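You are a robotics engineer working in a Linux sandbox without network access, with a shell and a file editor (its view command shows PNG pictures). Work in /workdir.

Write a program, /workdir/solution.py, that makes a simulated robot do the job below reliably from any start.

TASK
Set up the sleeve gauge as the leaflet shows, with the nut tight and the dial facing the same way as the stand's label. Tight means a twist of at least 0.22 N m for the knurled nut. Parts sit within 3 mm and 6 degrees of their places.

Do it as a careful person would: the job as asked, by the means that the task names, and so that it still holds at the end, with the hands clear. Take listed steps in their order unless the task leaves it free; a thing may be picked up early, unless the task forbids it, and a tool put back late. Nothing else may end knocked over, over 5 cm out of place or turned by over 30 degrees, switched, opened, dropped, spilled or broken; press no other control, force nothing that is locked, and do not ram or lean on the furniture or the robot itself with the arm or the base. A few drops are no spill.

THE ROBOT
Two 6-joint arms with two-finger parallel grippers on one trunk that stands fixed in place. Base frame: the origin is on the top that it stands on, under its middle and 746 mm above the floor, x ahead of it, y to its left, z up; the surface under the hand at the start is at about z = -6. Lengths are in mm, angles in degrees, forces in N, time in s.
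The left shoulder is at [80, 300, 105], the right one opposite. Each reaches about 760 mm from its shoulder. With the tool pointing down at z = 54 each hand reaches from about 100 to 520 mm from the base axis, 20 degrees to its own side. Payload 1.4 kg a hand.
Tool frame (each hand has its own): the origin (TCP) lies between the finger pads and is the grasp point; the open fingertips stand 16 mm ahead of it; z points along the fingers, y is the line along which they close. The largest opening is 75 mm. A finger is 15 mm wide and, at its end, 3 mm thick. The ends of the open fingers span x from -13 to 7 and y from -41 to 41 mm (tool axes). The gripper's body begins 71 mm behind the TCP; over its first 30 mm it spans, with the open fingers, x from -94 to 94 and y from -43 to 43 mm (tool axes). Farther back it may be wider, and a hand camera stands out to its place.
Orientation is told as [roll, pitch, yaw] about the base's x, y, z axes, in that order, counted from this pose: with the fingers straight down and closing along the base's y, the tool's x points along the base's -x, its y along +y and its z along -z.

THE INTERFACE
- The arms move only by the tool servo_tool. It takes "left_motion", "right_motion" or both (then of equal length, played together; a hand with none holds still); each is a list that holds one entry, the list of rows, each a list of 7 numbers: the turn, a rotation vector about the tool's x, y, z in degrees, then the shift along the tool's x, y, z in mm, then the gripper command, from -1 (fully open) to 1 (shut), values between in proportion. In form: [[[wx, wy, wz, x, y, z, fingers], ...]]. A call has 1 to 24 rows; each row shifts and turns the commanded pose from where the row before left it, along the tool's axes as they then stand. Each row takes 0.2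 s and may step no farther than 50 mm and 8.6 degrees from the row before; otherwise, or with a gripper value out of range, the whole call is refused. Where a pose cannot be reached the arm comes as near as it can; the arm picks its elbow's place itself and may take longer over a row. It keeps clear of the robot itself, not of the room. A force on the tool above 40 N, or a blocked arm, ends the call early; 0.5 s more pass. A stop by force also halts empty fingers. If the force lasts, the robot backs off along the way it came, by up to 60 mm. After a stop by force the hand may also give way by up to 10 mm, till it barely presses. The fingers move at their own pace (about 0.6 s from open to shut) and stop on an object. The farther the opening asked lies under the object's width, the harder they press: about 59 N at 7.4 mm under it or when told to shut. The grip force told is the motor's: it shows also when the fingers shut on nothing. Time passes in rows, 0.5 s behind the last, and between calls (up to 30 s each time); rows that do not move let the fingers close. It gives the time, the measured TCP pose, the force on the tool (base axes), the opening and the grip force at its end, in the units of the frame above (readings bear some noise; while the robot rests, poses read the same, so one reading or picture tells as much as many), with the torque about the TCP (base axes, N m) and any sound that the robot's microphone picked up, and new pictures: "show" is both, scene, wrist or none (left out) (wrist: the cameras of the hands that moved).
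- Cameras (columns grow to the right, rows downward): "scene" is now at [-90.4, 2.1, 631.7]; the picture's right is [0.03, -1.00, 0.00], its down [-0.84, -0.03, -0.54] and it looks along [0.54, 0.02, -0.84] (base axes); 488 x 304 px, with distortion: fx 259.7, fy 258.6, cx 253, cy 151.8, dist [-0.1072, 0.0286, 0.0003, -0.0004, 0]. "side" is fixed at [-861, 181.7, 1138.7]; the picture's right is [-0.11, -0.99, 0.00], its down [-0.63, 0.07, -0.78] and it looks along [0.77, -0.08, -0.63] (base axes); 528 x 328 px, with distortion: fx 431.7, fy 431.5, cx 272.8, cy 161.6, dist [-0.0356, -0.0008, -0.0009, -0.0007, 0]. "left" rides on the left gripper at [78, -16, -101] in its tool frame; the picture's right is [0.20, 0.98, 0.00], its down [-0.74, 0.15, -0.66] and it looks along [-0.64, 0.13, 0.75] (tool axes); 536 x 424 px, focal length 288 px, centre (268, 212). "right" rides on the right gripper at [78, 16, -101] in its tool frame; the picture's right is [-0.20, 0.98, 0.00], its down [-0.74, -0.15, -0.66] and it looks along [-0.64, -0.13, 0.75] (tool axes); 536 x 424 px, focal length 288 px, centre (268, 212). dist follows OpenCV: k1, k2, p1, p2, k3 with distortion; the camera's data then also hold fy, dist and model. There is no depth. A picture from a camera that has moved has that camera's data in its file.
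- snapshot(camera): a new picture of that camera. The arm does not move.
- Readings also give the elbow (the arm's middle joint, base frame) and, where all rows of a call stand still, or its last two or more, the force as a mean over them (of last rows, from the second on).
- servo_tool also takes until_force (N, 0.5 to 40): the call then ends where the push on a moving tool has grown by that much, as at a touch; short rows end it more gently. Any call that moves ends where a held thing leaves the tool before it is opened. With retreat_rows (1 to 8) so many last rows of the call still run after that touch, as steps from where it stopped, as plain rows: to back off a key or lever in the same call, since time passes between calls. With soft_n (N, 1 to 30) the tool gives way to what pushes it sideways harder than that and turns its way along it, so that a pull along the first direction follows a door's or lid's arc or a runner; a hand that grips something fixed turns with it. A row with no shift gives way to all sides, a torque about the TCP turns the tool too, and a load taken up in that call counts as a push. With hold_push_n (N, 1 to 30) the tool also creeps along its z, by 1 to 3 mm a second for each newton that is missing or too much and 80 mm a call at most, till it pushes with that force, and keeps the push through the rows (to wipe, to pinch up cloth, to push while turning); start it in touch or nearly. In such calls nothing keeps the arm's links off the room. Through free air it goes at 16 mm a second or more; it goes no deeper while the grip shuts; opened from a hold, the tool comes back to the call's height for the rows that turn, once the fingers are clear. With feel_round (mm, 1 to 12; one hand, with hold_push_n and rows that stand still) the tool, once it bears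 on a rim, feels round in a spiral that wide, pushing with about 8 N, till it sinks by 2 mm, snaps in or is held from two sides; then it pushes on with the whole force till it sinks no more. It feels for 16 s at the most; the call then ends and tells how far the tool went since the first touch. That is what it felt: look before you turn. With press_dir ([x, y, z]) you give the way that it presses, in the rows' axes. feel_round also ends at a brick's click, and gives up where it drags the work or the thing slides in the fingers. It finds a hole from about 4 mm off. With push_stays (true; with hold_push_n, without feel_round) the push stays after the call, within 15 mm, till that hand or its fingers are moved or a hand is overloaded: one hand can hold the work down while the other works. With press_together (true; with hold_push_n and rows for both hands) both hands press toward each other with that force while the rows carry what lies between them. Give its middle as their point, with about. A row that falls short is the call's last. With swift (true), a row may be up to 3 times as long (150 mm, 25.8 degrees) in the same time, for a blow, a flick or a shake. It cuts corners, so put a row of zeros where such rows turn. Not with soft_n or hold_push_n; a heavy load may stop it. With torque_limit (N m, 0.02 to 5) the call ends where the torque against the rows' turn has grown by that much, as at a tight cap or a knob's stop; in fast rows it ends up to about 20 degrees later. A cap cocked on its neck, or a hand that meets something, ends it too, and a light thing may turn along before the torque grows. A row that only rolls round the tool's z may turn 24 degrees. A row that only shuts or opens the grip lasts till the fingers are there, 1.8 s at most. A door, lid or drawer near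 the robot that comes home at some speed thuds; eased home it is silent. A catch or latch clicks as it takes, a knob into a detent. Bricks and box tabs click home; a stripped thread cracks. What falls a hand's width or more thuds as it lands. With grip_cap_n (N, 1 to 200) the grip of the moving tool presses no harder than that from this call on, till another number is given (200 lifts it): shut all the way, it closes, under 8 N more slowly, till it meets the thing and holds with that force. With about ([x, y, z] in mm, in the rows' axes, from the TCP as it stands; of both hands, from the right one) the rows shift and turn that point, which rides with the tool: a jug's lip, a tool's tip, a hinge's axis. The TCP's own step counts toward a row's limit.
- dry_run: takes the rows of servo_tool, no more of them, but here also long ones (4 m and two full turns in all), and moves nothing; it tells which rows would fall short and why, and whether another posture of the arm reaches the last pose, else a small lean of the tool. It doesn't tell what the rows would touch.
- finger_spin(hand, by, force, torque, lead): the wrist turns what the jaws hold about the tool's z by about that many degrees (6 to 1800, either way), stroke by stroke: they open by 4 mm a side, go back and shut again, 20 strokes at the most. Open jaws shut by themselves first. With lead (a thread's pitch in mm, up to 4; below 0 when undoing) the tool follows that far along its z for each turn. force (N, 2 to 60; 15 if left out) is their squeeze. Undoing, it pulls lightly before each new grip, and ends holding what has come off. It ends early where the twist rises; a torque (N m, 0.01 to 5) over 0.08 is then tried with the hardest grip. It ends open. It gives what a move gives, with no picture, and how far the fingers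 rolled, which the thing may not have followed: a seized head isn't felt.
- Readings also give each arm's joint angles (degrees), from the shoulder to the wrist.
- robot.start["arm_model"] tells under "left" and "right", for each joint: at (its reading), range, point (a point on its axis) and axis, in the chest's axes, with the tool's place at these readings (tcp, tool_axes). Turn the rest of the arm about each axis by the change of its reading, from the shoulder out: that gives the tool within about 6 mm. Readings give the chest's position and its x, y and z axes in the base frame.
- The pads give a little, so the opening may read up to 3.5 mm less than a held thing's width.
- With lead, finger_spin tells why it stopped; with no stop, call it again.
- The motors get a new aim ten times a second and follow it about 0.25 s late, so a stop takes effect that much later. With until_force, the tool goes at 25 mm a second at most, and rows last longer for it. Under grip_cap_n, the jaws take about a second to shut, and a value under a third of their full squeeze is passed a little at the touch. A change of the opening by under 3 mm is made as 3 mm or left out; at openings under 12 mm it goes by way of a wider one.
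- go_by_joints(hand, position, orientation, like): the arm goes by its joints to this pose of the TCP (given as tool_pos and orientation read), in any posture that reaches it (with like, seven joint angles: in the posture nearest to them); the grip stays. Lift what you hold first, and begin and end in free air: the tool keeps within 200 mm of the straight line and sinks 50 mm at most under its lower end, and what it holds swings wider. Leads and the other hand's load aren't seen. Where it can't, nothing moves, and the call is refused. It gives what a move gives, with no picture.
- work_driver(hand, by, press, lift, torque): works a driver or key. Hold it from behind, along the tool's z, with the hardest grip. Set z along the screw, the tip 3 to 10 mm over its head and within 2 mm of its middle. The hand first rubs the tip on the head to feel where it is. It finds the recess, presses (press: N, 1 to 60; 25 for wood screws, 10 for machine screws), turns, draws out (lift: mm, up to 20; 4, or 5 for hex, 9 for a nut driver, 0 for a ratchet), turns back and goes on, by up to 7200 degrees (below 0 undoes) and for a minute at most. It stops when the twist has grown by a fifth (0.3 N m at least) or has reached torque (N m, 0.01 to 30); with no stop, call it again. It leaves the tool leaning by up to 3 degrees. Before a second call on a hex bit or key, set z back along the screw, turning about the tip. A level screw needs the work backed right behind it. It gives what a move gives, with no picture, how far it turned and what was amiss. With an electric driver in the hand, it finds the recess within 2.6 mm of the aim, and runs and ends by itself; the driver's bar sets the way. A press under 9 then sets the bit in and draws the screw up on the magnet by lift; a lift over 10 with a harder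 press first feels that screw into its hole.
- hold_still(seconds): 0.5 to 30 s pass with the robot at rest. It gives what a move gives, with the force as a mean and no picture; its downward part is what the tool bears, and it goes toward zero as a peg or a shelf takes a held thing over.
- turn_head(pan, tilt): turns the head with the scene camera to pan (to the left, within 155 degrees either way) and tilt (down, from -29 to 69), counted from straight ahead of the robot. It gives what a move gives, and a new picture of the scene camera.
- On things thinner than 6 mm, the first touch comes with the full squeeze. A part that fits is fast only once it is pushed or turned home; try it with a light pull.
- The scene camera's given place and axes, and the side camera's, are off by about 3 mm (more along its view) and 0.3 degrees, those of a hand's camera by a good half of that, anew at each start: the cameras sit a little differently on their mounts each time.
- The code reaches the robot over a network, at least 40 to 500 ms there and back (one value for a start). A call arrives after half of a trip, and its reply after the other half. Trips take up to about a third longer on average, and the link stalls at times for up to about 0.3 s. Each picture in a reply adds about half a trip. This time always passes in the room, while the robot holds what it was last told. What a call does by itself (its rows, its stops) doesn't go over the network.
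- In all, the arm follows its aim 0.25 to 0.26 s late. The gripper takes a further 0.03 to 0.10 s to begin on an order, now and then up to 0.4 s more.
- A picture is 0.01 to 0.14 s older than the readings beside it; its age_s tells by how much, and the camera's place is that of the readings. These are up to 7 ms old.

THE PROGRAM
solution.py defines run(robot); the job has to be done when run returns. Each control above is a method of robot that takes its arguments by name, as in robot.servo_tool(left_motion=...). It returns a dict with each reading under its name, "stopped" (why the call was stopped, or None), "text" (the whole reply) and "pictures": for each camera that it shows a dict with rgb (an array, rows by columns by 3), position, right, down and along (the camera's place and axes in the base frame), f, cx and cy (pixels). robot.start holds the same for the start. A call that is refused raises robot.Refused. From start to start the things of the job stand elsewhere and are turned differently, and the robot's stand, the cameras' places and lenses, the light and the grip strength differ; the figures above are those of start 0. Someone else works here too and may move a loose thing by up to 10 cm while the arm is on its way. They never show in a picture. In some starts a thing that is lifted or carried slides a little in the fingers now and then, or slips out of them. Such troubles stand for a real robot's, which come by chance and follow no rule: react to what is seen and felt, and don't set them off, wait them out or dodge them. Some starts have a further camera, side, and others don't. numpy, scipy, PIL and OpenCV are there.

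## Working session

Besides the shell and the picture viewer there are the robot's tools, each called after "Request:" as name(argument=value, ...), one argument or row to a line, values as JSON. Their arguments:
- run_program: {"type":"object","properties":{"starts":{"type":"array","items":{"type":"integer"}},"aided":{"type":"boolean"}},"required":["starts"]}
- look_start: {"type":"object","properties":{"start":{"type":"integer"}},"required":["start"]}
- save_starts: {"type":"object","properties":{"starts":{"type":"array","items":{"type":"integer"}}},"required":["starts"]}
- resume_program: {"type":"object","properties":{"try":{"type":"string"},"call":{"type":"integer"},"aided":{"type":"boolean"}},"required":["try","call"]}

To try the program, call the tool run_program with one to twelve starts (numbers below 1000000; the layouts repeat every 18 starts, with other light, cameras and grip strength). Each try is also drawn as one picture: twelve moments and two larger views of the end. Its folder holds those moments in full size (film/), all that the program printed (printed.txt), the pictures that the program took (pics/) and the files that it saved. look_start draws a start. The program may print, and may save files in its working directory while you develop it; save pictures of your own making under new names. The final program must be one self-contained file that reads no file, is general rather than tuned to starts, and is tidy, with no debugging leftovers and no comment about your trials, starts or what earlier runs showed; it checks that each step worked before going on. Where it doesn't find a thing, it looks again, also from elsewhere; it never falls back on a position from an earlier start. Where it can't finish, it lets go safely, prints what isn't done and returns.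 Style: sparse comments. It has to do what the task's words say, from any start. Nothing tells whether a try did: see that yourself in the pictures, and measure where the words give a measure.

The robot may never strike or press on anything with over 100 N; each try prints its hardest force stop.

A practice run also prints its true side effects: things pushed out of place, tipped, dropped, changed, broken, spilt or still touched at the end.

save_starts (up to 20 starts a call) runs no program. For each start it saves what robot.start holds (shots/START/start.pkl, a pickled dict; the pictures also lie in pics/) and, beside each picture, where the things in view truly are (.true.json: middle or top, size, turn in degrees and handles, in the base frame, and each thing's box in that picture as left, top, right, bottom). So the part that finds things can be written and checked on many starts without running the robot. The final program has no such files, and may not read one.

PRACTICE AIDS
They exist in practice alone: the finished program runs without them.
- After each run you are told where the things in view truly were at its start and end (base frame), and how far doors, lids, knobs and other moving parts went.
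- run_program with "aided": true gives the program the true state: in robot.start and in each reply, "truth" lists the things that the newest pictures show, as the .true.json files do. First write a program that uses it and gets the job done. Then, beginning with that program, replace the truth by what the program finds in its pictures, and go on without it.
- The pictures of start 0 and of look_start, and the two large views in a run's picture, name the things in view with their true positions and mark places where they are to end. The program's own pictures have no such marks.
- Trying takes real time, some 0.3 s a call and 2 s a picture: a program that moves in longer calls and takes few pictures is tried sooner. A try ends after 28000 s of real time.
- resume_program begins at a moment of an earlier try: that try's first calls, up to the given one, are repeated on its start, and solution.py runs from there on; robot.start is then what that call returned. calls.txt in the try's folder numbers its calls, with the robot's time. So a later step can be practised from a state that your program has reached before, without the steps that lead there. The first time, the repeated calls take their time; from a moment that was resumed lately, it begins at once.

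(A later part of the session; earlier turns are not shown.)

```bash
cd /workdir; ls -R runs/002_start0 | head -70; cat runs/002_start0/calls.txt; cut -c1-400 runs/002_start0/printed.txt | head -150
```

```text
runs/002_start0:
calls.txt
film
film.png
pics
printed.txt
solution.py

runs/002_start0/film:
00_0s.png
01_0s.png
02_5s.png
03_5s.png
04_5s.png
05_10s.png
06_10s.png
07_12s.png
08_12s.png
09_12s.png
10_13s.png
11_13s.png

runs/002_start0/pics:
000_left.json
000_left.png
000_right.json
000_right.png
000_scene.json
000_scene.png
000_side.json
000_side.png
002_left.json
002_left.png
004_left.json
004_left.png
006_left.json
006_left.png
009_left.json
009_left.png
011_left.json
011_left.png
013_left.json
013_left.png
015_left.json
015_left.png
018_right.json
018_right.png
020_right.json
020_right.png
021_right.json
021_right.png
021_scene.json
021_scene.png
1 1.2 s go_by_joints
2 1.2 s snapshot
3 2.2 s go_by_joints
4 2.3 s snapshot
5 3.5 s go_by_joints
6 3.6 s snapshot
7 5.3 s go_by_joints
8 5.3 s snapshot
9 6.3 s go_by_joints
10 6.4 s snapshot
11 7.5 s go_by_joints
12 7.6 s snapshot
13 9.0 s go_by_joints
14 9.1 s snapshot
15 10.3 s go_by_joints
16 10.4 s snapshot
17 11.5 s go_by_joints
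18 11.6 s snapshot
19 12.4 s servo_tool
20 12.5 s dry_run
/workdir/runs/002_start0 ['Refused', 'start']
[471.19497627 255.58313982 230.        ] [0, -62, 12] clock: 1.2
left_tool_pos: [473.3, 254.5, 230.8]
left_orientation: [-0.3, -61.9, 11.9]
left_force: [1.3, 0.6, 2.4]
left_moment: [0.0, 0.01, -0.05]
left_gripper_width: 75.0
left_gripper_force: 0.1
left_joint angles: [13.6, -8.0, 0.0, 107.4, 21.2, 112.0, 12.7]
left_elbow: [44.0, 304.0, 365.9]
right_tool_pos: [396.1, -294.9, 128.8]
right_orientation: [0.5, 1.7, -0.2]
right_force: [-0.1, 0.3, -0.3]
right_moment: [-0.02, 0.04, -0.03]
right_gripper_width: 75.0
right_gripper_force: 0.1
right_joint angles: [0.5, 26.1, 0.0, 71.9, 83.7, 89.5, 0.7]
right_elbow: [196.0, -299.0, 342.0]
chest position: [0.0, -0.0, 105.1]
chest axes: [[1.0, 0.0, 0.0], [0.0, 1.0, 0.0], [0.0, 0.0, 1.0]]
head pan, tilt: [1.7, 57.3]
dict_keys(['stopped', 'text', 'taken', 'truth', 'pictures']) taken
[502.25326168 139.67204066 230.        ] [0, -62, 12] clock: 2.2
left_tool_pos: [500.0, 140.6, 231.1]
left_orientation: [-0.9, -62.1, 12.3]
left_force: [-2.8, 2.9, -2.9]
left_moment: [-0.03, -0.02, -0.02]
left_gripper_width: 75.0
left_gripper_force: 0.0
left_joint angles: [30.2, 7.5, 0.0, 90.8, 27.0, 125.9, 23.0]
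left_elbow: [106.9, 272.9, 366.9]
right_tool_pos: [396.1, -295.1, 128.8]
right_orientation: [0.5, 1.7, -0.2]
right_force: [0.9, -0.3, 0.6]
right_moment: [0.02, 0.0, 0.03]
right_gripper_width: 75.0
right_gripper_force: 0.0
right_joint angles: [0.5, 26.1, 0.0, 71.9, 83.7, 89.5, 0.7]
right_elbow: [196.0, -299.0, 342.0]
chest position: [0.0, -0.0, 105.1]
chest axes: [[1.0, 0.0, 0.0], [0.0, 1.0, 0.0], [0.0, 0.0, 1.0]]
head pan, tilt: [1.7, 57.3]
dict_keys(['stopped', 'text', 'taken', 'truth', 'pictures']) taken
[533.31154709  23.76094151 230.        ] [0, -62, 12] clock: 3.5
left_tool_pos: [532.7, 24.7, 234.2]
left_orientation: [-1.4, -62.0, 12.8]
left_force: [-3.2, 3.3, -3.4]
left_moment: [-0.04, 0.0, -0.01]
left_gripper_width: 75.0
left_gripper_force: 0.1
left_joint angles: [40.7, 32.4, 0.0, 55.0, 43.4, 134.0, 31.6]
left_elbow: [181.9, 194.9, 328.1]
right_tool_pos: [396.1, -295.1, 128.8]
right_orientation: [0.5, 1.7, -0.2]
right_force: [-1.0, 0.8, -0.1]
right_moment: [0.01, -0.01, 0.01]
right_gripper_width: 75.0
right_gripper_force: 0.0
right_joint angles: [0.5, 26.1, 0.0, 71.9, 83.7, 89.5, 0.7]
right_elbow: [196.0, -299.0, 342.0]
chest position: [0.0, -0.0, 105.1]
chest axes: [[1.0, 0.0, 0.0], [0.0, 1.0, 0.0], [0.0, 0.0, 1.0]]
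head pan, tilt: [1.7, 57.3]
dict_keys(['stopped', 'text', 'taken', 'truth', 'pictures']) taken
[432.55794322 245.23037801 130.        ] [0, -62, 12] clock: 5.3
left_tool_pos: [432.9, 243.9, 128.8]
left_orientation: [0.6, -61.7, 12.0]
left_force: [3.1, -1.4, 1.6]
left_moment: [0.03, 0.01, 0.05]
left_gripper_width: 75.0
left_gripper_force: 0.0
left_joint angles: [18.5, -12.8, 0.0, 134.2, 0.8, 117.0, 15.7]
left_elbow: [23.0, 312.0, 361.9]
right_tool_pos: [396.1, -294.9, 128.8]
right_orientation: [0.5, 1.7, -0.2]
right_force: [0.0, 0.0, -0.1]
right_moment: [0.02, 0.0, -0.01]
right_gripper_width: 75.0
right_gripper_force: 0.0
right_joint angles: [0.5, 26.1, 0.0, 71.9, 83.7, 89.5, 0.7]
right_elbow: [196.0, -299.0, 342.0]
chest position: [0.0, -0.0, 105.1]
chest axes: [[1.0, 0.0001, 0.0], [-0.0001, 1.0, 0.0], [0.0, 0.0, 1.0]]
head pan, tilt: [1.7, 57.3]
dict_keys(['stopped', 'text', 'taken', 'truth', 'pictures']) taken
[463.61622863 129.31927886 130.        ] [0, -62, 12] clock: 6.3
left_tool_pos: [462.0, 130.4, 131.4]
left_orientation: [-1.0, -62.0, 12.6]
left_force: [-2.0, 2.9, -0.8]
left_moment: [-0.03, -0.01, -0.08]
left_gripper_width: 75.0
left_gripper_force: 0.1
left_joint angles: [35.0, 4.4, 0.0, 116.7, 6.6, 129.9, 26.8]
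left_elbow: [93.1, 276.9, 368.1]
right_tool_pos: [396.1, -295.1, 128.8]
right_orientation: [0.5, 1.7, -0.2]
right_force: [0.5, 0.0, 0.5]
right_moment: [-0.02, -0.01, -0.01]
right_gripper_width: 75.0
right_gripper_force: 0.0
right_joint angles: [0.5, 26.1, 0.0, 71.9, 83.7, 89.5, 0.7]
right_elbow: [196.0, -299.0, 342.0]
chest position: [0.0, -0.0, 105.1]
chest axes: [[1.0, 0.0, 0.0], [0.0, 1.0, 0.0], [0.0, 0.0, 1.0]]
head pan, tilt: [1.7, 57.3]
dict_keys(['stopped', 'text', 'taken', 'truth', 'pictures']) taken
[494.67451404  13.4081797  130.        ] [0, -62, 12] clock: 7.5
left_tool_pos: [494.0, 14.7, 132.7]
left_orientation: [-0.8, -62.0, 12.2]
left_force: [-3.7, 4.0, -2.0]
left_moment: [-0.08, -0.06, -0.07]
left_gripper_width: 75.0
left_gripper_force: 0.0
left_joint angles: [45.0, 26.0, 0.0, 87.2, 20.5, 137.2, 35.5]
left_elbow: [156.3, 204.1, 341.7]
right_tool_pos: [396.1, -295.1, 128.8]
right_orientation: [0.5, 1.7, -0.2]
right_force: [-0.3, 0.1, 0.3]
right_moment: [0.02, 0.01, -0.01]
right_gripper_width: 75.0
right_gripper_force: 0.0
right_joint angles: [0.5, 26.1, 0.0, 71.9, 83.7, 89.5, 0.7]
right_elbow: [196.0, -299.0, 342.0]
chest position: [0.0, -0.0, 105.1]
chest axes: [[1.0, 0.0, 0.0], [0.0, 1.0, 0.0], [0.0, 0.0, 1.0]]
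head pan, tilt: [1.7, 57.3]
dict_keys(['stopped', 'text', 'taken', 'truth', 'pictures']) taken
[300, 330, 130] [0, 0, 0] clock: 9.0
left_tool_pos: [303.0, 331.2, 129.0]
left_orientation: [0.5, 0.1, 0.2]
left_force: [2.5, 0.1, 0.9]
left_moment: [0.06, 0.01, 0.02]
left_gripper_width: 75.0
left_gripper_force: 0.1
left_joint angles: [-5.9, 3.6, 0.0, 100.0, 76.4, 90.5, -5.7]
left_elbow: [96.0, 304.2, 369.0]
right_tool_pos: [396.1, -294.7, 128.8]
right_orientation: [0.5, 1.7, -0.2]
right_force: [-0.1, 0.0, -0.1]
right_moment: [-0.01, -0.04, -0.01]
right_gripper_width: 75.0
right_gripper_force: 0.1
right_joint angles: [0.5, 26.1, 0.0, 71.9, 83.7, 89.5, 0.7]
right_elbow: [196.0, -299.0, 342.0]
chest position: [0.0, -0.0, 105.1]
chest axes: [[1.0, 0.0001, 0.0], [-0.0001, 1.0, 0.0], [0.0, 0.0, 1.0]]
head pan, tilt: [1.7, 57.3]
dict_keys(['stopped', 'text', 'taken', 'truth', 'pictures']) taken
[330, -40, 190] [0, -25, 45] clock: 10.3
left_tool_pos: [302.5, 331.3, 128.9]
```

```bash
cd /workdir; cat > dev/tile.py <<'E'
import sys,cv2,numpy as np,os
# tile.py out cols scale rot files...
out,cols,sc,rot=sys.argv[1],int(sys.argv[2]),float(sys.argv[3]),int(sys.argv[4])
ims=[]
for f in sys.argv[5:]:
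    im=cv2.imread(f)
    if rot: im=im[::-1,::-1]
    im=cv2.resize(im,None,fx=sc,fy=sc,interpolation=cv2.INTER_CUBIC if sc>1 else cv2.INTER_AREA)
    cv2.putText(im,'/'.join(f.replace('/pics','').split('/')[-2:])[:-4],(3,14),0,.45,(0,255,255),1)
    ims.append(im)
H=max(i.shape[0] for i in ims);W=max(i.shape[1] for i in ims)
ims=[np.pad(i,((0,H-i.shape[0]),(0,W-i.shape[1]),(0,0))) for i in ims]
while len(ims)%cols: ims.append(ims[0]*0)
cv2.imwrite(out,np.vstack([np.hstack(ims[i:i+cols]) for i in range(0,len(ims),cols)]))
E
P=runs/002_start0/pics; python3 dev/tile.py v/a.png 3 1.24 1 $P/002_left.png $P/004_left.png $P/006_left.png $P/009_left.png $P/011_left.png $P/013_left.png;  python3 dev/tile.py v/b.png 2 1.6 1 $P/015_left.png $P/018_right.png $P/020_right.png $P/021_scene.png
```

```text
(no output)
```

View /workdir/v/a.png

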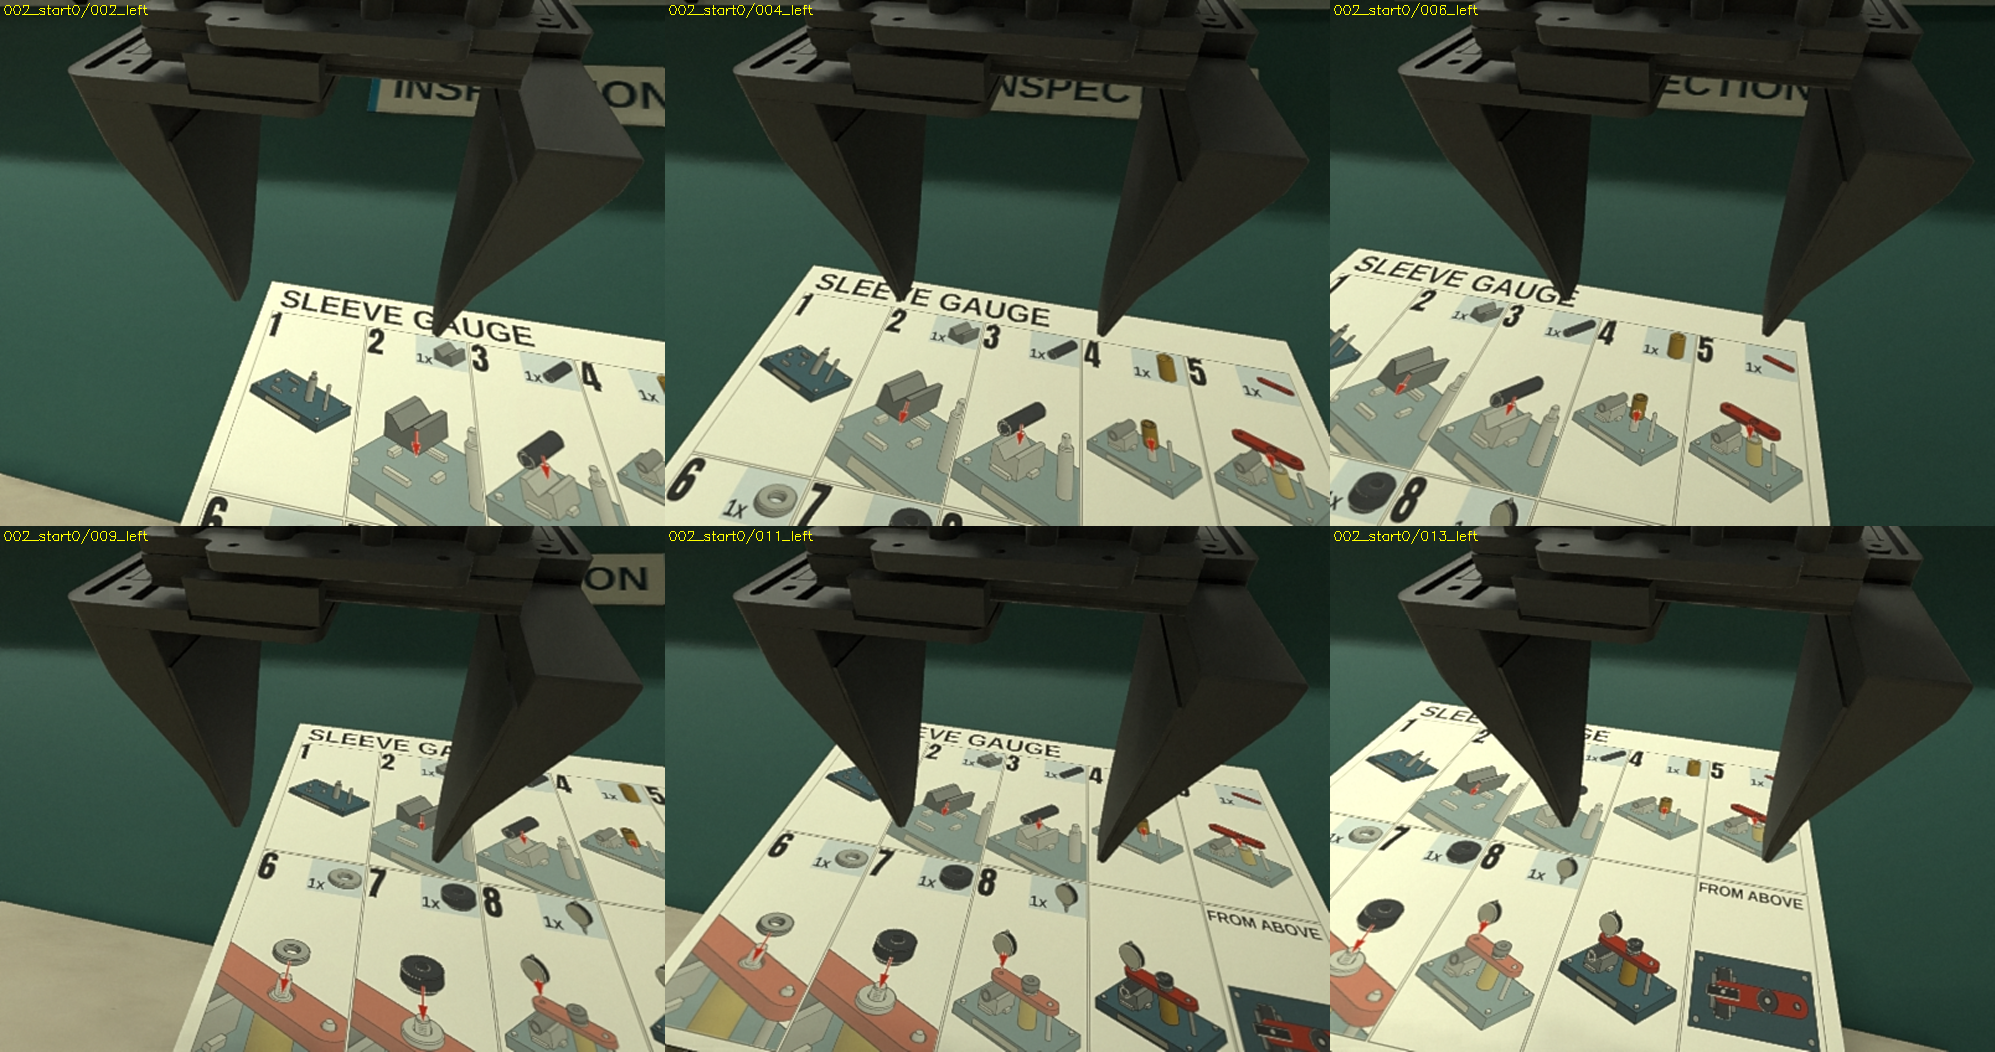

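View /workdir/v/b.png

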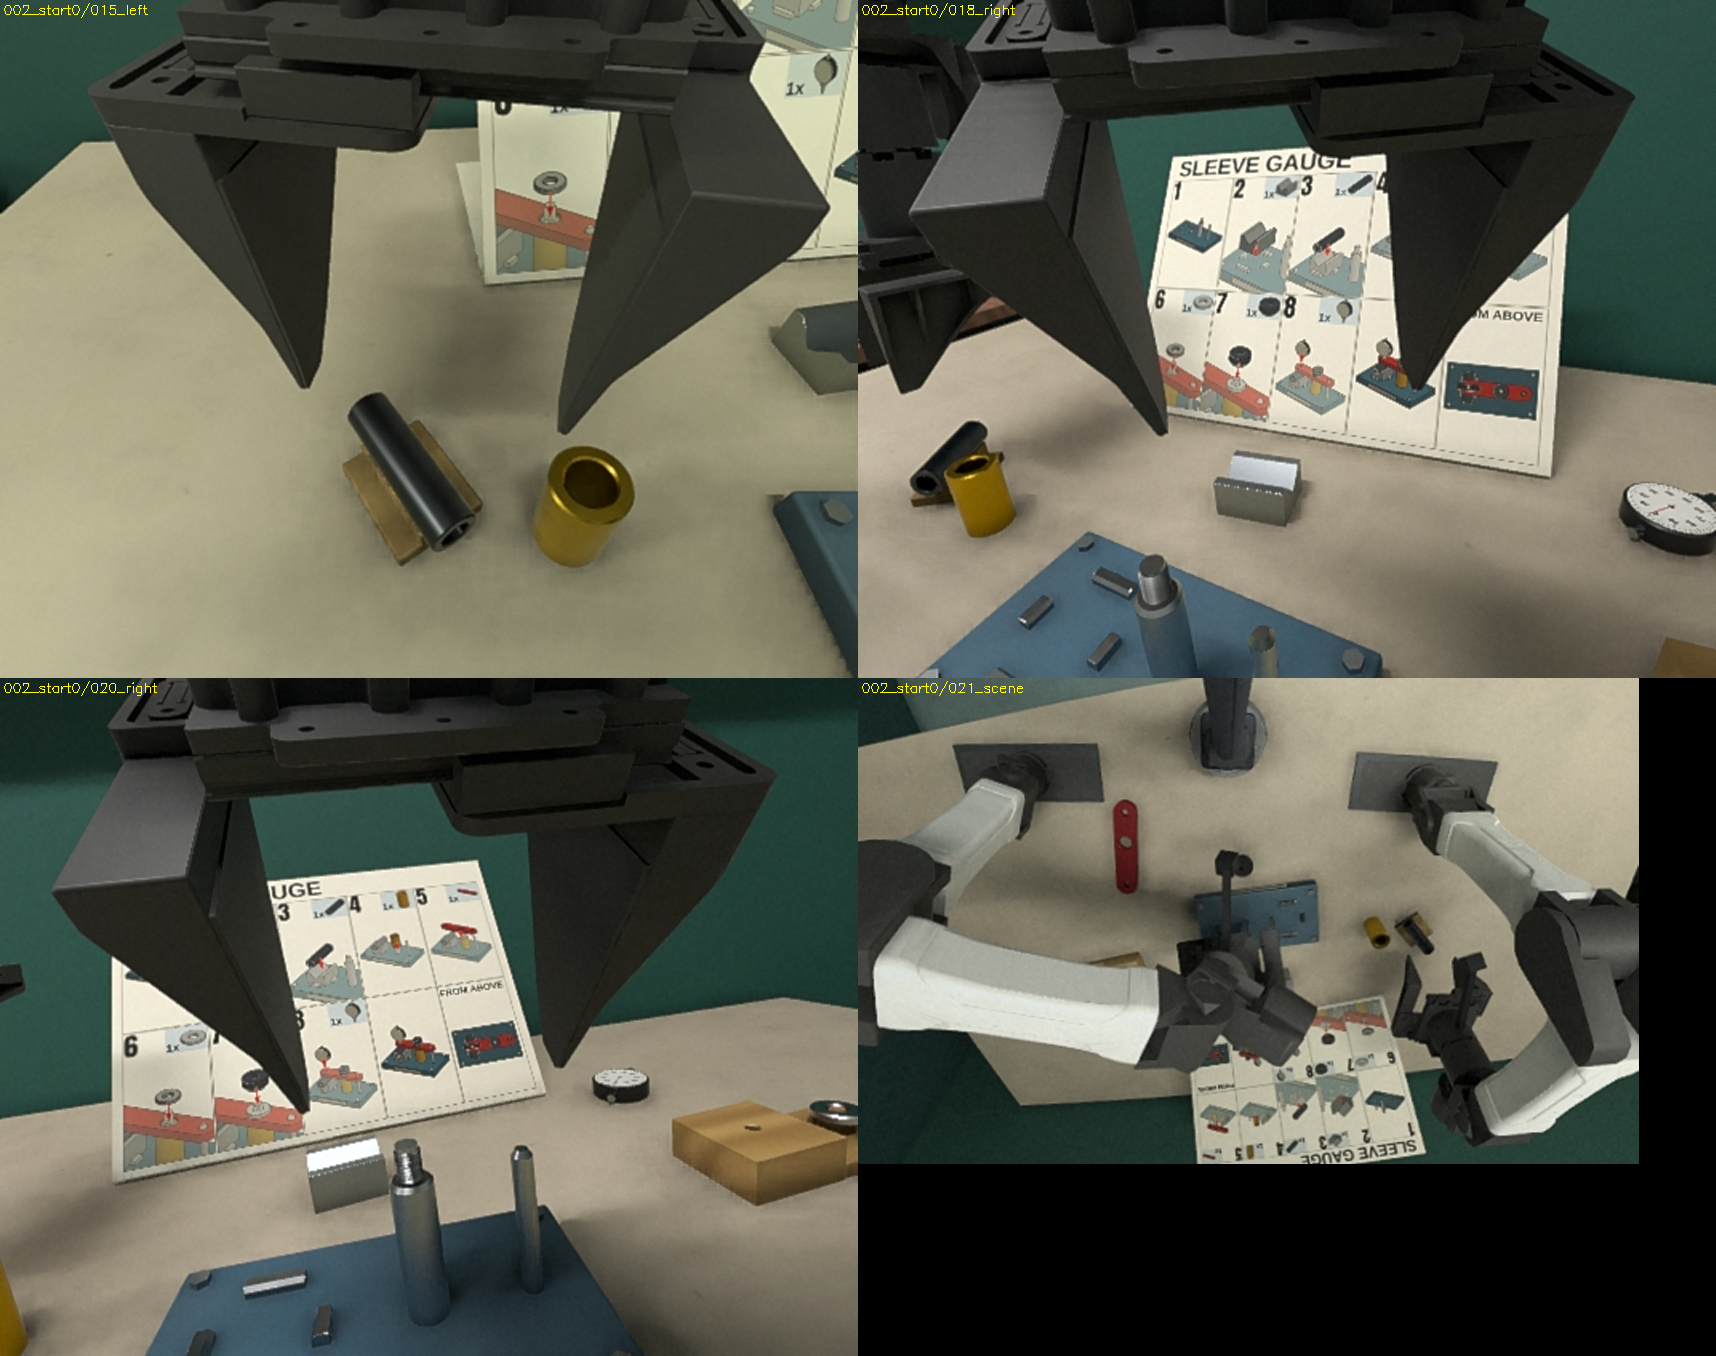

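View /workdir/runs/002_start0/film.png

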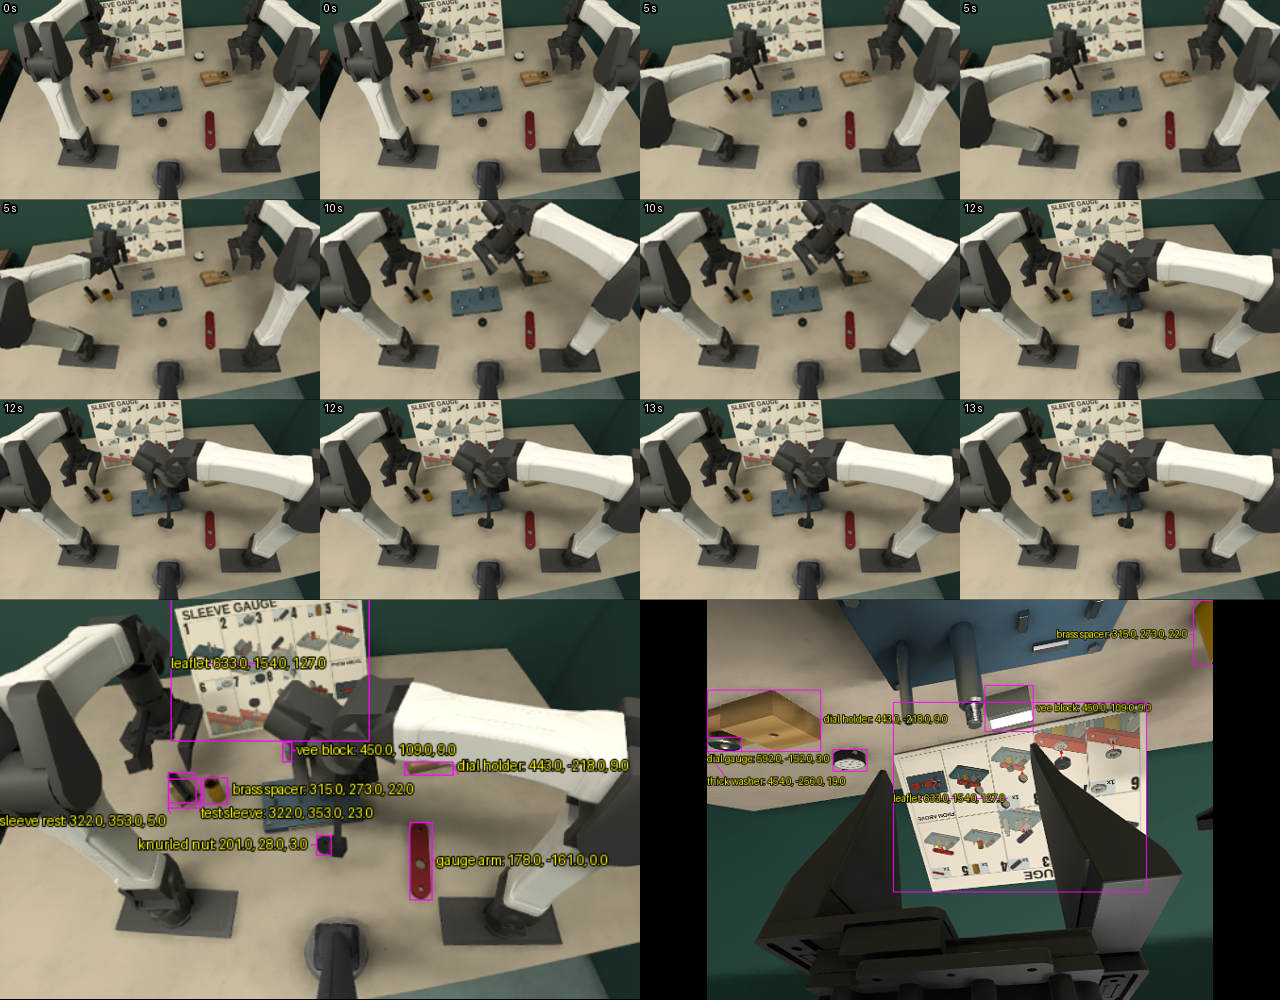

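```bash
cd /workdir
cat > dev/kin1.py <<'E'
import numpy as np
from scipy.spatial.transform import Rotation as Rot
R0=np.diag([-1.,1,-1])
EX,EY,EZ=np.eye(3)
def unit(v):
    v=np.asarray(v,float); return v/np.linalg.norm(v,axis=-1,keepdims=True)
def rot(axis,deg): return Rot.from_rotvec(unit(axis)*np.radians(deg)).as_matrix()
def rpy2R(o): return Rot.from_euler('xyz',o,degrees=True).as_matrix()@R0
def R2rpy(R): return Rot.from_matrix(R@R0).as_euler('xyz',degrees=True)
def pose(R=np.eye(3),p=(0,0,0)):
    T=np.eye(4);T[:3,:3]=R;T[:3,3]=p;return T
inv=np.linalg.inv
J=[0,1,3,4,5,6]
class Kin:
    def __init__(s,m,chest):
        s.at=np.array(m['at'])[J]; s.rng=np.array(m['range'])[J]
        s.pt=np.array(m['point'])[J]+chest; s.ax=unit(np.array(m['axis'])[J])
        s.T0=pose(Rot.from_matrix(np.array(m['tool_axes']).T).as_matrix(),np.array(m['tcp'])+chest)
    def frames(s,q):
        T=np.eye(4);out=[]
        for i in range(6):
            R=rot(s.ax[i],q[i]-s.at[i]); T=T@pose(R,s.pt[i]-R@s.pt[i]); out.append(T)
        return out
    def fk(s,q): return s.frames(q)[-1]@s.T0
E
cat > dev/t1.py <<'E'
import sys; sys.path.insert(0,'dev')
from kin1 import *
import pickle
np.set_printoptions(precision=2,suppress=True,linewidth=150)
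for st in (0,11,14):
  d=pickle.load(open(f'shots/{st}/start.pkl','rb'))
  for h in ('left','right'):
    k=Kin(d['arm_model'][h],np.array(d['chest position']))
    q=np.array([0,0,90,90,90,0.]); F=k.frames(q)
    print(st,h,d['chest position'])
    print(np.array([np.r_[(F[i]@np.r_[k.pt[i],1])[:3],F[i][:3,:3]@k.ax[i]] for i in range(6)]))
    print(k.fk(q)[:3].round(3).tolist())
d=pickle.load(open(f'shots/0/start.pkl','rb'));k=Kin(d['arm_model']['left'],np.array(d['chest position']))
T=k.fk(np.array([45.0, 26.0, 0.0, 87.2, 20.5, 137.2, 35.5])[J]);print(T[:3,3],R2rpy(T[:3,:3]))
E
python3 dev/t1.py; grep -A18 "^\[260" runs/002_start0/printed.txt | grep right_; tail -22 runs/002_start0/printed.txt | cut -c1-200 | grep -v left
```

```text
0 left [0.0, -0.0, 105.1]
[[ 60.   300.    64.2    0.     0.    -1.  ]
 [ 80.   299.98 105.1   -0.     1.    -0.  ]
 [ 79.93 299.97 369.16  -0.     1.     0.  ]
 [324.98 300.01 429.16  -0.     1.     0.  ]
 [364.45 300.05 355.12   1.     0.    -0.  ]
 [324.96 299.99 319.85   0.     0.     1.  ]]
[[-1.0, -0.0, 0.0, 280.969], [-0.0, 1.0, -0.0, 300.012], [-0.0, -0.0, -1.0, 188.781]]
0 right [0.0, -0.0, 105.1]
[[  60.   -300.     64.2     0.      0.      1.  ]
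 [  80.   -299.97  105.1    -0.      1.      0.  ]
 [  80.01 -299.97  369.15   -0.      1.      0.  ]
 [ 324.97 -300.01  429.15   -0.      1.      0.  ]
 [ 364.51 -300.03  355.16   -1.     -0.     -0.  ]
 [ 325.02 -299.99  319.9     0.     -0.     -1.  ]]
[[-1.0, -0.0, 0.0, 280.979], [-0.0, 1.0, -0.0, -300.047], [-0.0, -0.0, -1.0, 188.871]]
11 left [-0.1, -0.1, 105.0]
[[ 59.9  299.9   64.1    0.     0.    -1.  ]
 [ 79.97 299.87 105.    -0.     1.     0.  ]
 [ 79.87 299.85 368.96  -0.     1.     0.  ]
 [324.88 299.84 428.96  -0.     1.     0.  ]
 [364.37 299.93 355.02   1.     0.     0.  ]
 [324.94 299.92 319.64  -0.    -0.     1.  ]]
[[-1.0, 0.0, 0.0, 280.957], [0.0, 1.0, 0.0, 299.927], [-0.0, 0.0, -1.0, 188.689]]
11 right [-0.1, -0.1, 105.0]
[[  59.9  -300.1    64.1     0.      0.      1.  ]
 [  79.9  -300.08  105.      0.      1.     -0.  ]
 [  79.85 -300.11  369.04    0.      1.     -0.  ]
 [ 324.93 -300.05  429.05    0.      1.     -0.  ]
 [ 364.37 -300.09  355.05   -1.     -0.     -0.  ]
 [ 324.87 -300.1   319.7     0.      0.     -1.  ]]
[[-1.0, -0.0, 0.0, 280.88], [-0.0, 1.0, 0.0, -300.089], [-0.0, 0.0, -1.0, 188.7]]
14 left [-0.1, -0.1, 105.0]
[[ 59.9  299.9   64.1    0.     0.    -1.  ]
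 [ 79.9  299.89 105.    -0.     1.    -0.  ]
 [ 79.87 299.91 369.    -0.     1.    -0.  ]
 [324.88 299.94 428.97  -0.     1.    -0.  ]
 [364.44 299.9  355.02   1.     0.    -0.  ]
 [324.86 299.96 319.77   0.    -0.     1.  ]]
[[-1.0, -0.0, -0.0, 280.931], [-0.0, 1.0, 0.0, 299.974], [0.0, 0.0, -1.0, 188.763]]
14 right [-0.1, -0.1, 105.0]
[[  59.9  -300.1    64.1     0.      0.      1.  ]
 [  79.95 -300.09  105.     -0.      1.      0.  ]
 [  79.91 -300.04  369.04   -0.      1.      0.  ]
 [ 324.91 -300.01  428.98   -0.      1.      0.  ]
 [ 364.41 -300.12  355.01   -1.     -0.      0.  ]
 [ 324.88 -300.04  319.67   -0.      0.     -1.  ]]
[[-1.0, -0.0, -0.0, 280.824], [-0.0, 1.0, 0.0, -300.013], [0.0, 0.0, -1.0, 188.718]]
[493.69  14.44 132.96] [ -0.87 -62.    12.18]
right_tool_pos: [260.1, 0.7, 147.4]
right_orientation: [-0.6, -34.3, 10.7]
right_force: [1.3, 4.2, 2.0]
right_moment: [-0.05, 0.07, -0.02]
right_gripper_width: 75.0
right_gripper_force: 0.0
right_joint angles: [63.8, 5.6, 0.0, 95.7, 56.9, 117.2, 48.0]
right_elbow: [80.1, -259.1, 368.0]
clock: 12.4
right_tool_pos: [255.1, -1.1, 149.8]
right_orientation: [-0.9, -34.0, 10.7]
right_force: [0.0, -1.1, -2.6]
right_moment: [0.08, 0.01, 0.01]
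right_gripper_width: 75.0
right_gripper_force: 0.1
right_joint angles: [64.4, 5.2, 0.0, 95.6, 58.2, 117.4, 48.8]
right_elbow: [78.9, -260.1, 368.0]
right joints allow a turn about the tool's z of: [70.0, -180.0]
chest position: [0.0, -0.0, 105.1]
chest axes: [[1.0, 0.0, 0.0], [0.0, 1.0, 0.0], [0.0, 0.0, 1.0]]
head pan, tilt: [1.7, 57.3] [{'name': 'vee block', 'centre': [450.0, 109.0, 9.0], 'size': [44.0, 56.0, 30.0], 'yaw': 19.0, 'tilt': 0, 'foot_top_z': [-6.0, 24.0]}, {'name': 'test sleeve', 'centre': [32
{'stopped': None, 'text': 'right hand would fall short: row 1 (row 1: joint 4 at its end (1 is at the shoulder); short by 283.0 mm and 0.0 degrees; no clear posture reaches the last pose from here)', 
```

```bash
cd /workdir; mkdir -p src; cat > src/a_geom.py <<'E'
import itertools

import cv2
import numpy as np
from scipy import ndimage
from scipy.optimize import least_squares

X, Y, Z = np.eye(3)
DOWN = np.diag([-1.0, 1.0, -1.0])
norm = np.linalg.norm


# ---------------------------------------------------------------- geometry

def unit(v):
    v = np.asarray(v, float)
    return v / (norm(v, axis=-1, keepdims=True) + 1e-12)


def turn(degrees):
    return cv2.Rodrigues(np.radians(np.asarray(degrees, float)))[0]


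def turn_of(R):
    return np.degrees(cv2.Rodrigues(np.ascontiguousarray(R[:3, :3]))[0].ravel())


def pose(R=np.eye(3), p=(0, 0, 0)):
    T = np.eye(4)
    T[:3, :3], T[:3, 3] = R, p
    return T


def shift(*p):
    return pose(p=np.ravel(p))


def spin(axis, degrees):
    return pose(turn(axis * degrees))


def flat(p, yaw):
    return pose(turn(Z * yaw), p)


def inv(T):
    return pose(T[:3, :3].T, -T[:3, :3].T @ T[:3, 3])


def apply(T, points):
    return np.asarray(points, float) @ T[:3, :3].T + T[:3, 3]


def heading(v):
    return np.degrees(np.arctan2(v[1], v[0]))


def angle(a, b):
    return np.degrees(np.arccos(np.clip(unit(a) @ unit(b), -1, 1)))


def wrap(degrees, period=360):
    return (degrees + period / 2) % period - period / 2


def nudge(T, d):
    """T turned about its own origin by d[:3] and shifted by d[3:], both in outer axes."""
    return pose(turn(d[:3]) @ T[:3, :3], T[:3, 3] + d[3:])


def gap(A, B):
    """The nudge that takes A to B."""
    return np.r_[turn_of(B[:3, :3] @ A[:3, :3].T), B[:3, 3] - A[:3, 3]]


# -------------------------------------------------------------- kinematics

LINKS = np.array([[0, 0, 0], [20, 0, 0], [0, 0, 264], [245, 0, 60], [0, 0, -74], [0, 0, 0]], float)
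AXES = np.array([Z, Y, Y, Y, X, Z])
FLANGE = pose(DOWN, (-44, 0, -166.3))
ZERO = np.array([0, 0, 90, 90, 90, 0.0])
REAL_JOINTS = [0, 1, 3, 4, 5, 6]


def chain(base, q):
    """Frames of the six joints and of the tool."""
    T, frames = shift(base), []
    for link, axis, value in zip(LINKS, AXES, q):
        T = T @ pose(turn(axis * value), link)
        frames.append(T)
    return frames + [T @ FLANGE]


def joints_for(base, T):
    """Joint angles, elbow up, for a tool pose; None when it is too far."""
    W = T @ inv(FLANGE)
    w = W[:3, 3] - base
    q1 = heading(w)
    R = turn(-Z * q1) @ W[:3, :3]
    pitch = np.arctan2(R[0, 2], R[2, 2])
    q5 = -np.arcsin(np.clip(R[1, 2], -1, 1))
    q6 = np.arctan2(R[1, 0], R[1, 1])
    upper, fore, wrist = norm(LINKS[2:5], axis=1)
    x = np.hypot(w[0], w[1]) - LINKS[1, 0] + wrist * np.sin(pitch)
    z = w[2] + wrist * np.cos(pitch)
    c = (x * x + z * z - upper ** 2 - fore ** 2) / (2 * upper * fore)
    if abs(c) > 1:
        return None
    bend = np.arccos(c)
    q2 = np.arctan2(x, z) - np.arctan2(fore * np.sin(bend), upper + fore * c)
    q3 = bend - np.arctan2(LINKS[3, 0], LINKS[3, 2])
    return np.r_[q1, np.degrees([q2, q3, pitch - q2 - q3, q5, q6])]
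E
cat > dev/x_arm.py <<'E'
import pickle,time
np.set_printoptions(precision=2,suppress=True,linewidth=170)
class XArm:
    def __init__(s,robot,h):
        s.r=robot;s.h=h;m=robot.start['arm_model'][h]
        s.base=np.r_[m['point'][0][:2],0]+robot.start['chest position']
        s.sign=np.array([-1,1,1,1,1,1.]) if h=='left' else np.array([1,1,1,1,-1,-1.])
        s.lim=np.sort((np.array(m['range'])[REAL_JOINTS]-ZERO[:,None])*s.sign[:,None],1)
        s.g=-1;s.read(robot.start);s.cmd=s.T.copy()
    def read(s,r):
        o=r[s.h+'_orientation']
        s.T=pose(turn(Z*o[2])@turn(Y*o[1])@turn(X*o[0])@DOWN,r[s.h+'_tool_pos'])
        s.q=(np.array(r[s.h+'_joint angles'])[REAL_JOINTS]-ZERO)*s.sign
        s.F=np.array(r[s.h+'_force']);s.w=r[s.h+'_gripper_width'];s.last=r
    def ok(s,T,m=2):
        q=joints_for(s.base,T)
        return q is not None and (q>s.lim[:,0]+m).all() and (q<s.lim[:,1]-m).all()
    def rows(s,Ts,**k):
        rows=[]
        for T in Ts:
            d=gap(s.cmd,T);n=max(1,int(np.ceil(max(norm(d[:3])/8,norm(d[3:])/45))));A=s.cmd
            for i in range(n):
                B=nudge(A,d*(i+1)/n);D=inv(s.cmd)@B
                rows.append([*map(float,turn_of(D)),*map(float,D[:3,3]),s.g]);s.cmd=B
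        for i in range(0,len(rows),24):
            r=s.r.servo_tool(**{s.h+'_motion':[rows[i:i+24]]},**k);s.read(r)
            if r['stopped']: print('STOP',r['stopped']);break
        return r
    def go(s,T,**k):
        a,b=joints_for(s.base,s.cmd),joints_for(s.base,T);n=int(abs(a-b).max()/6)+1
        return s.rows([chain(s.base,a+(b-a)*(i+1)/n)[-1] for i in range(n)],**k)
    def rep(s,t=''):
        print(t,'t',s.last['clock'],'err',gap(s.cmd,s.T),'dq',joints_for(s.base,s.T)-joints_for(s.base,s.cmd),'F',s.F)
def campose(p): return pose(np.array([p['right'],p['down'],p['along']]).T,p['position'])
E
cat src/a_geom.py dev/x_arm.py > solution.py; cat >> solution.py <<'E'
def run(robot):
    a=XArm(robot,'right'); print(a.q,joints_for(a.base,a.T),a.lim.T)
    for i in range(3): a.rows([a.cmd]);a.rep('zero')
    T=flat([330,-100,130],30)@pose(DOWN)
    a.go(T);a.rep('go')
    for i in range(3): a.rows([a.cmd]*3);a.rep('zero')
    for ax in (X,Y,-Z):
        for sg in (1,-1):
            for i in range(6): a.rows([shift(ax*sg*1.5)@a.cmd]);a.rep(str(ax*sg))
    q=joints_for(a.base,T)
    for amp,n in ((1,8),(.6,8),(1,16),(.6,16),(-1,16)):
        a.rows([chain(a.base,q+amp*np.array([1,1,-1,2,2,2])*(1-i/n)*(-1)**i)[-1] for i in range(n+1)]);a.rep('dither')
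    a.rows([shift(0,0,-50)@T]);a.rep('down')
    a.read(robot.hold_still(seconds=3));a.rep('hold')
    a.g=1
    T=flat([300,-250,40],0)@pose(DOWN);a.rows([shift(0,0,60)@T,T]);a.rep('low')
    r=a.rows([shift(0,0,-5*i)@T for i in range(1,10)],until_force=5);a.rep('touch');print(r['text'])
    for i in range(2): a.rows([a.cmd]);a.rep('zero');print(a.T[:3,3])
    a.rows([shift(0,0,30)@a.cmd]);a.rep('up30');print(a.T[:3,3])
E
```

```text
(no output)
```

Request:
run_program(
  starts=[0],
)

```text
start 0: the program ran to its end; ended at 63 s after 55 calls; force stops 0; side effects: none; picture: runs/003_start0/film.png
truly, at the start (base frame, mm): vee block middle [450.0, 109.0, 9.0], turned 19.0 degrees; test sleeve middle [322.0, 353.0, 23.0], turned -45.0 degrees; brass spacer middle [315.0, 273.0, 22.0], turned -175.0 degrees; gauge arm middle [178.0, -161.0, 0.0], turned 176.0 degrees; thick washer middle [454.0, -256.0, 19.0], turned -74.0 degrees; dial gauge middle [592.0, -152.0, 3.0], turned 57.0 degrees; knurled nut middle [201.0, 28.0, 3.0], turned -16.0 degrees; sleeve rest middle [322.0, 353.0, 5.0], turned -45.0 degrees; dial holder middle [443.0, -218.0, 9.0], turned -74.0 degrees; leaflet middle [633.0, 154.0, 127.0], turned -75.0 degrees
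truly, at the end (base frame, mm): vee block middle [450.0, 109.0, 9.0], turned 19.0 degrees; test sleeve middle [322.0, 353.0, 23.0], turned -45.0 degrees; brass spacer middle [315.0, 273.0, 22.0], turned -175.0 degrees; gauge arm middle [178.0, -161.0, 0.0], turned 176.0 degrees; thick washer middle [454.0, -256.0, 19.0], turned -74.0 degrees; dial gauge middle [592.0, -152.0, 3.0], turned 57.0 degrees; knurled nut middle [201.0, 28.0, 3.0], turned -16.0 degrees; dial holder middle [443.0, -218.0, 9.0], turned -74.0 degrees; sleeve rest middle [322.0, 353.0, 5.0], turned -45.0 degrees; leaflet middle [633.0, 154.0, 127.0], turned -75.0 degrees
0.1]
dither t 38.0 err [-0.29  0.3  -0.3  -0.6   0.6  -3.5 ] dq [ 0.12  0.3   0.44 -0.33 -0.06 -0.42] F [0.7 0.8 0.4]
dither t 40.4 err [-0.34  0.38  0.1  -0.5  -0.4  -2.7 ] dq [ 0.03  0.3   0.27 -0.07 -0.05  0.07] F [-0.6 -0.6  0.1]
dither t 44.3 err [-0.37  0.25  0.   -0.5  -0.5  -1.4 ] dq [ 0.05  0.22  0.07  0.12 -0.16 -0.05] F [0.5 0.3 0.2]
dither t 48.3 err [-0.32  0.16 -0.2  -1.    0.2  -1.6 ] dq [ 0.16  0.11  0.26 -0.05 -0.17 -0.36] F [ 0.2 -0.2 -0.4]
dither t 52.3 err [-0.19  0.12 -0.1  -0.8   0.2  -1.3 ] dq [ 0.12  0.05  0.26 -0.1  -0.08 -0.22] F [-0.5 -1.4 -0.3]
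down t 53.2 err [ 0.05 -0.09 -0.    0.2   1.6   4.8 ] dq [ 0.18  0.05 -1.19  1.04 -0.01 -0.18] F [1.  1.9 1.3]
hold t 56.8 err [-0.  -0.  -0.1  0.   0.6  4.2] dq [ 0.06 -0.01 -0.94  0.95 -0.   -0.16] F [0.2 0.4 1.6]
low t 58.6 err [-0.2 -0.7 -0.   0.7  1.6  5.3] dq [ 0.47 -0.8  -0.5   0.65 -0.32 -0.47] F [0.5 0.3 1.3]
STOP stopped in row 9 (right hand): the force on the tool changed by as much as was asked; the commanded pose now lies on the row's line, as far along as the tool got
touch t 60.9 err [-0.3 -0.2 -0.  -1.1  1.2 15.5] dq [ 0.47 -2.03 -1.6   3.49 -0.33 -0.47] F [-0.4 -0.4  0.6]
clock: 60.9
left_tool_pos: [396.7, 294.3, 123.9]
left_orientation: [-0.6, 0.8, 0.2]
left_force: [-0.3, 0.4, 0.4]
left_moment: [-0.02, 0.02, 0.02]
left_gripper_width: 75.0
left_gripper_force: 0.0
left_joint angles: [0.6, 25.3, 0.0, 74.0, 81.5, 89.3, 0.7]
left_elbow: [193.0, 299.0, 343.9]
right_tool_pos: [298.9, -248.8, 10.5]
right_orientation: [-0.3, -0.2, 0.0]
right_force: [-0.4, -0.4, 0.6]
right_moment: [0.01, -0.01, -0.02]
right_gripper_width: 0.0
right_gripper_force: 42.3
right_joint angles: [10.4, 9.2, 0.0, 121.6, 49.1, 90.3, 10.4]
right_elbow: [120.8, -289.0, 366.0]
right joints allow a turn about the tool's z of: [110.0, -130.0]
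chest position: [0.0, -0.0, 105.1]
chest axes: [[1.0, 0.0, 0.0], [0.0, 1.0, 0.0], [0.0, 0.0, 1.0]]
head pan, tilt: [1.7, 57.3]
stopped in row 9 (right hand): the force on the tool changed by as much as was asked; the commanded pose now lies on the row's line, as far along as the tool got
zero t 61.7 err [-0.3 -0.2 -0.  -1.1  1.2 15.4] dq [ 0.47 -2.02 -1.59  3.46 -0.33 -0.47] F [ 0.4 -0.3  0.6]
[ 298.9 -248.8   10.4]
zero t 62.5 err [-0.3 -0.2 -0.  -1.1  1.2 15.4] dq [ 0.47 -2.02 -1.59  3.46 -0.33 -0.47] F [-0.5  0.9  0.5]
[ 298.9 -248.8   10.4]
up30 t 63.2 err [-0.4  0.4 -0.1 -3.3  0.2  9.5] dq [ 0.33 -1.06 -1.04  2.57 -0.32 -0.43] F [-0.1  0.8 -1.4]
[ 296.7 -249.8   34.5]
```

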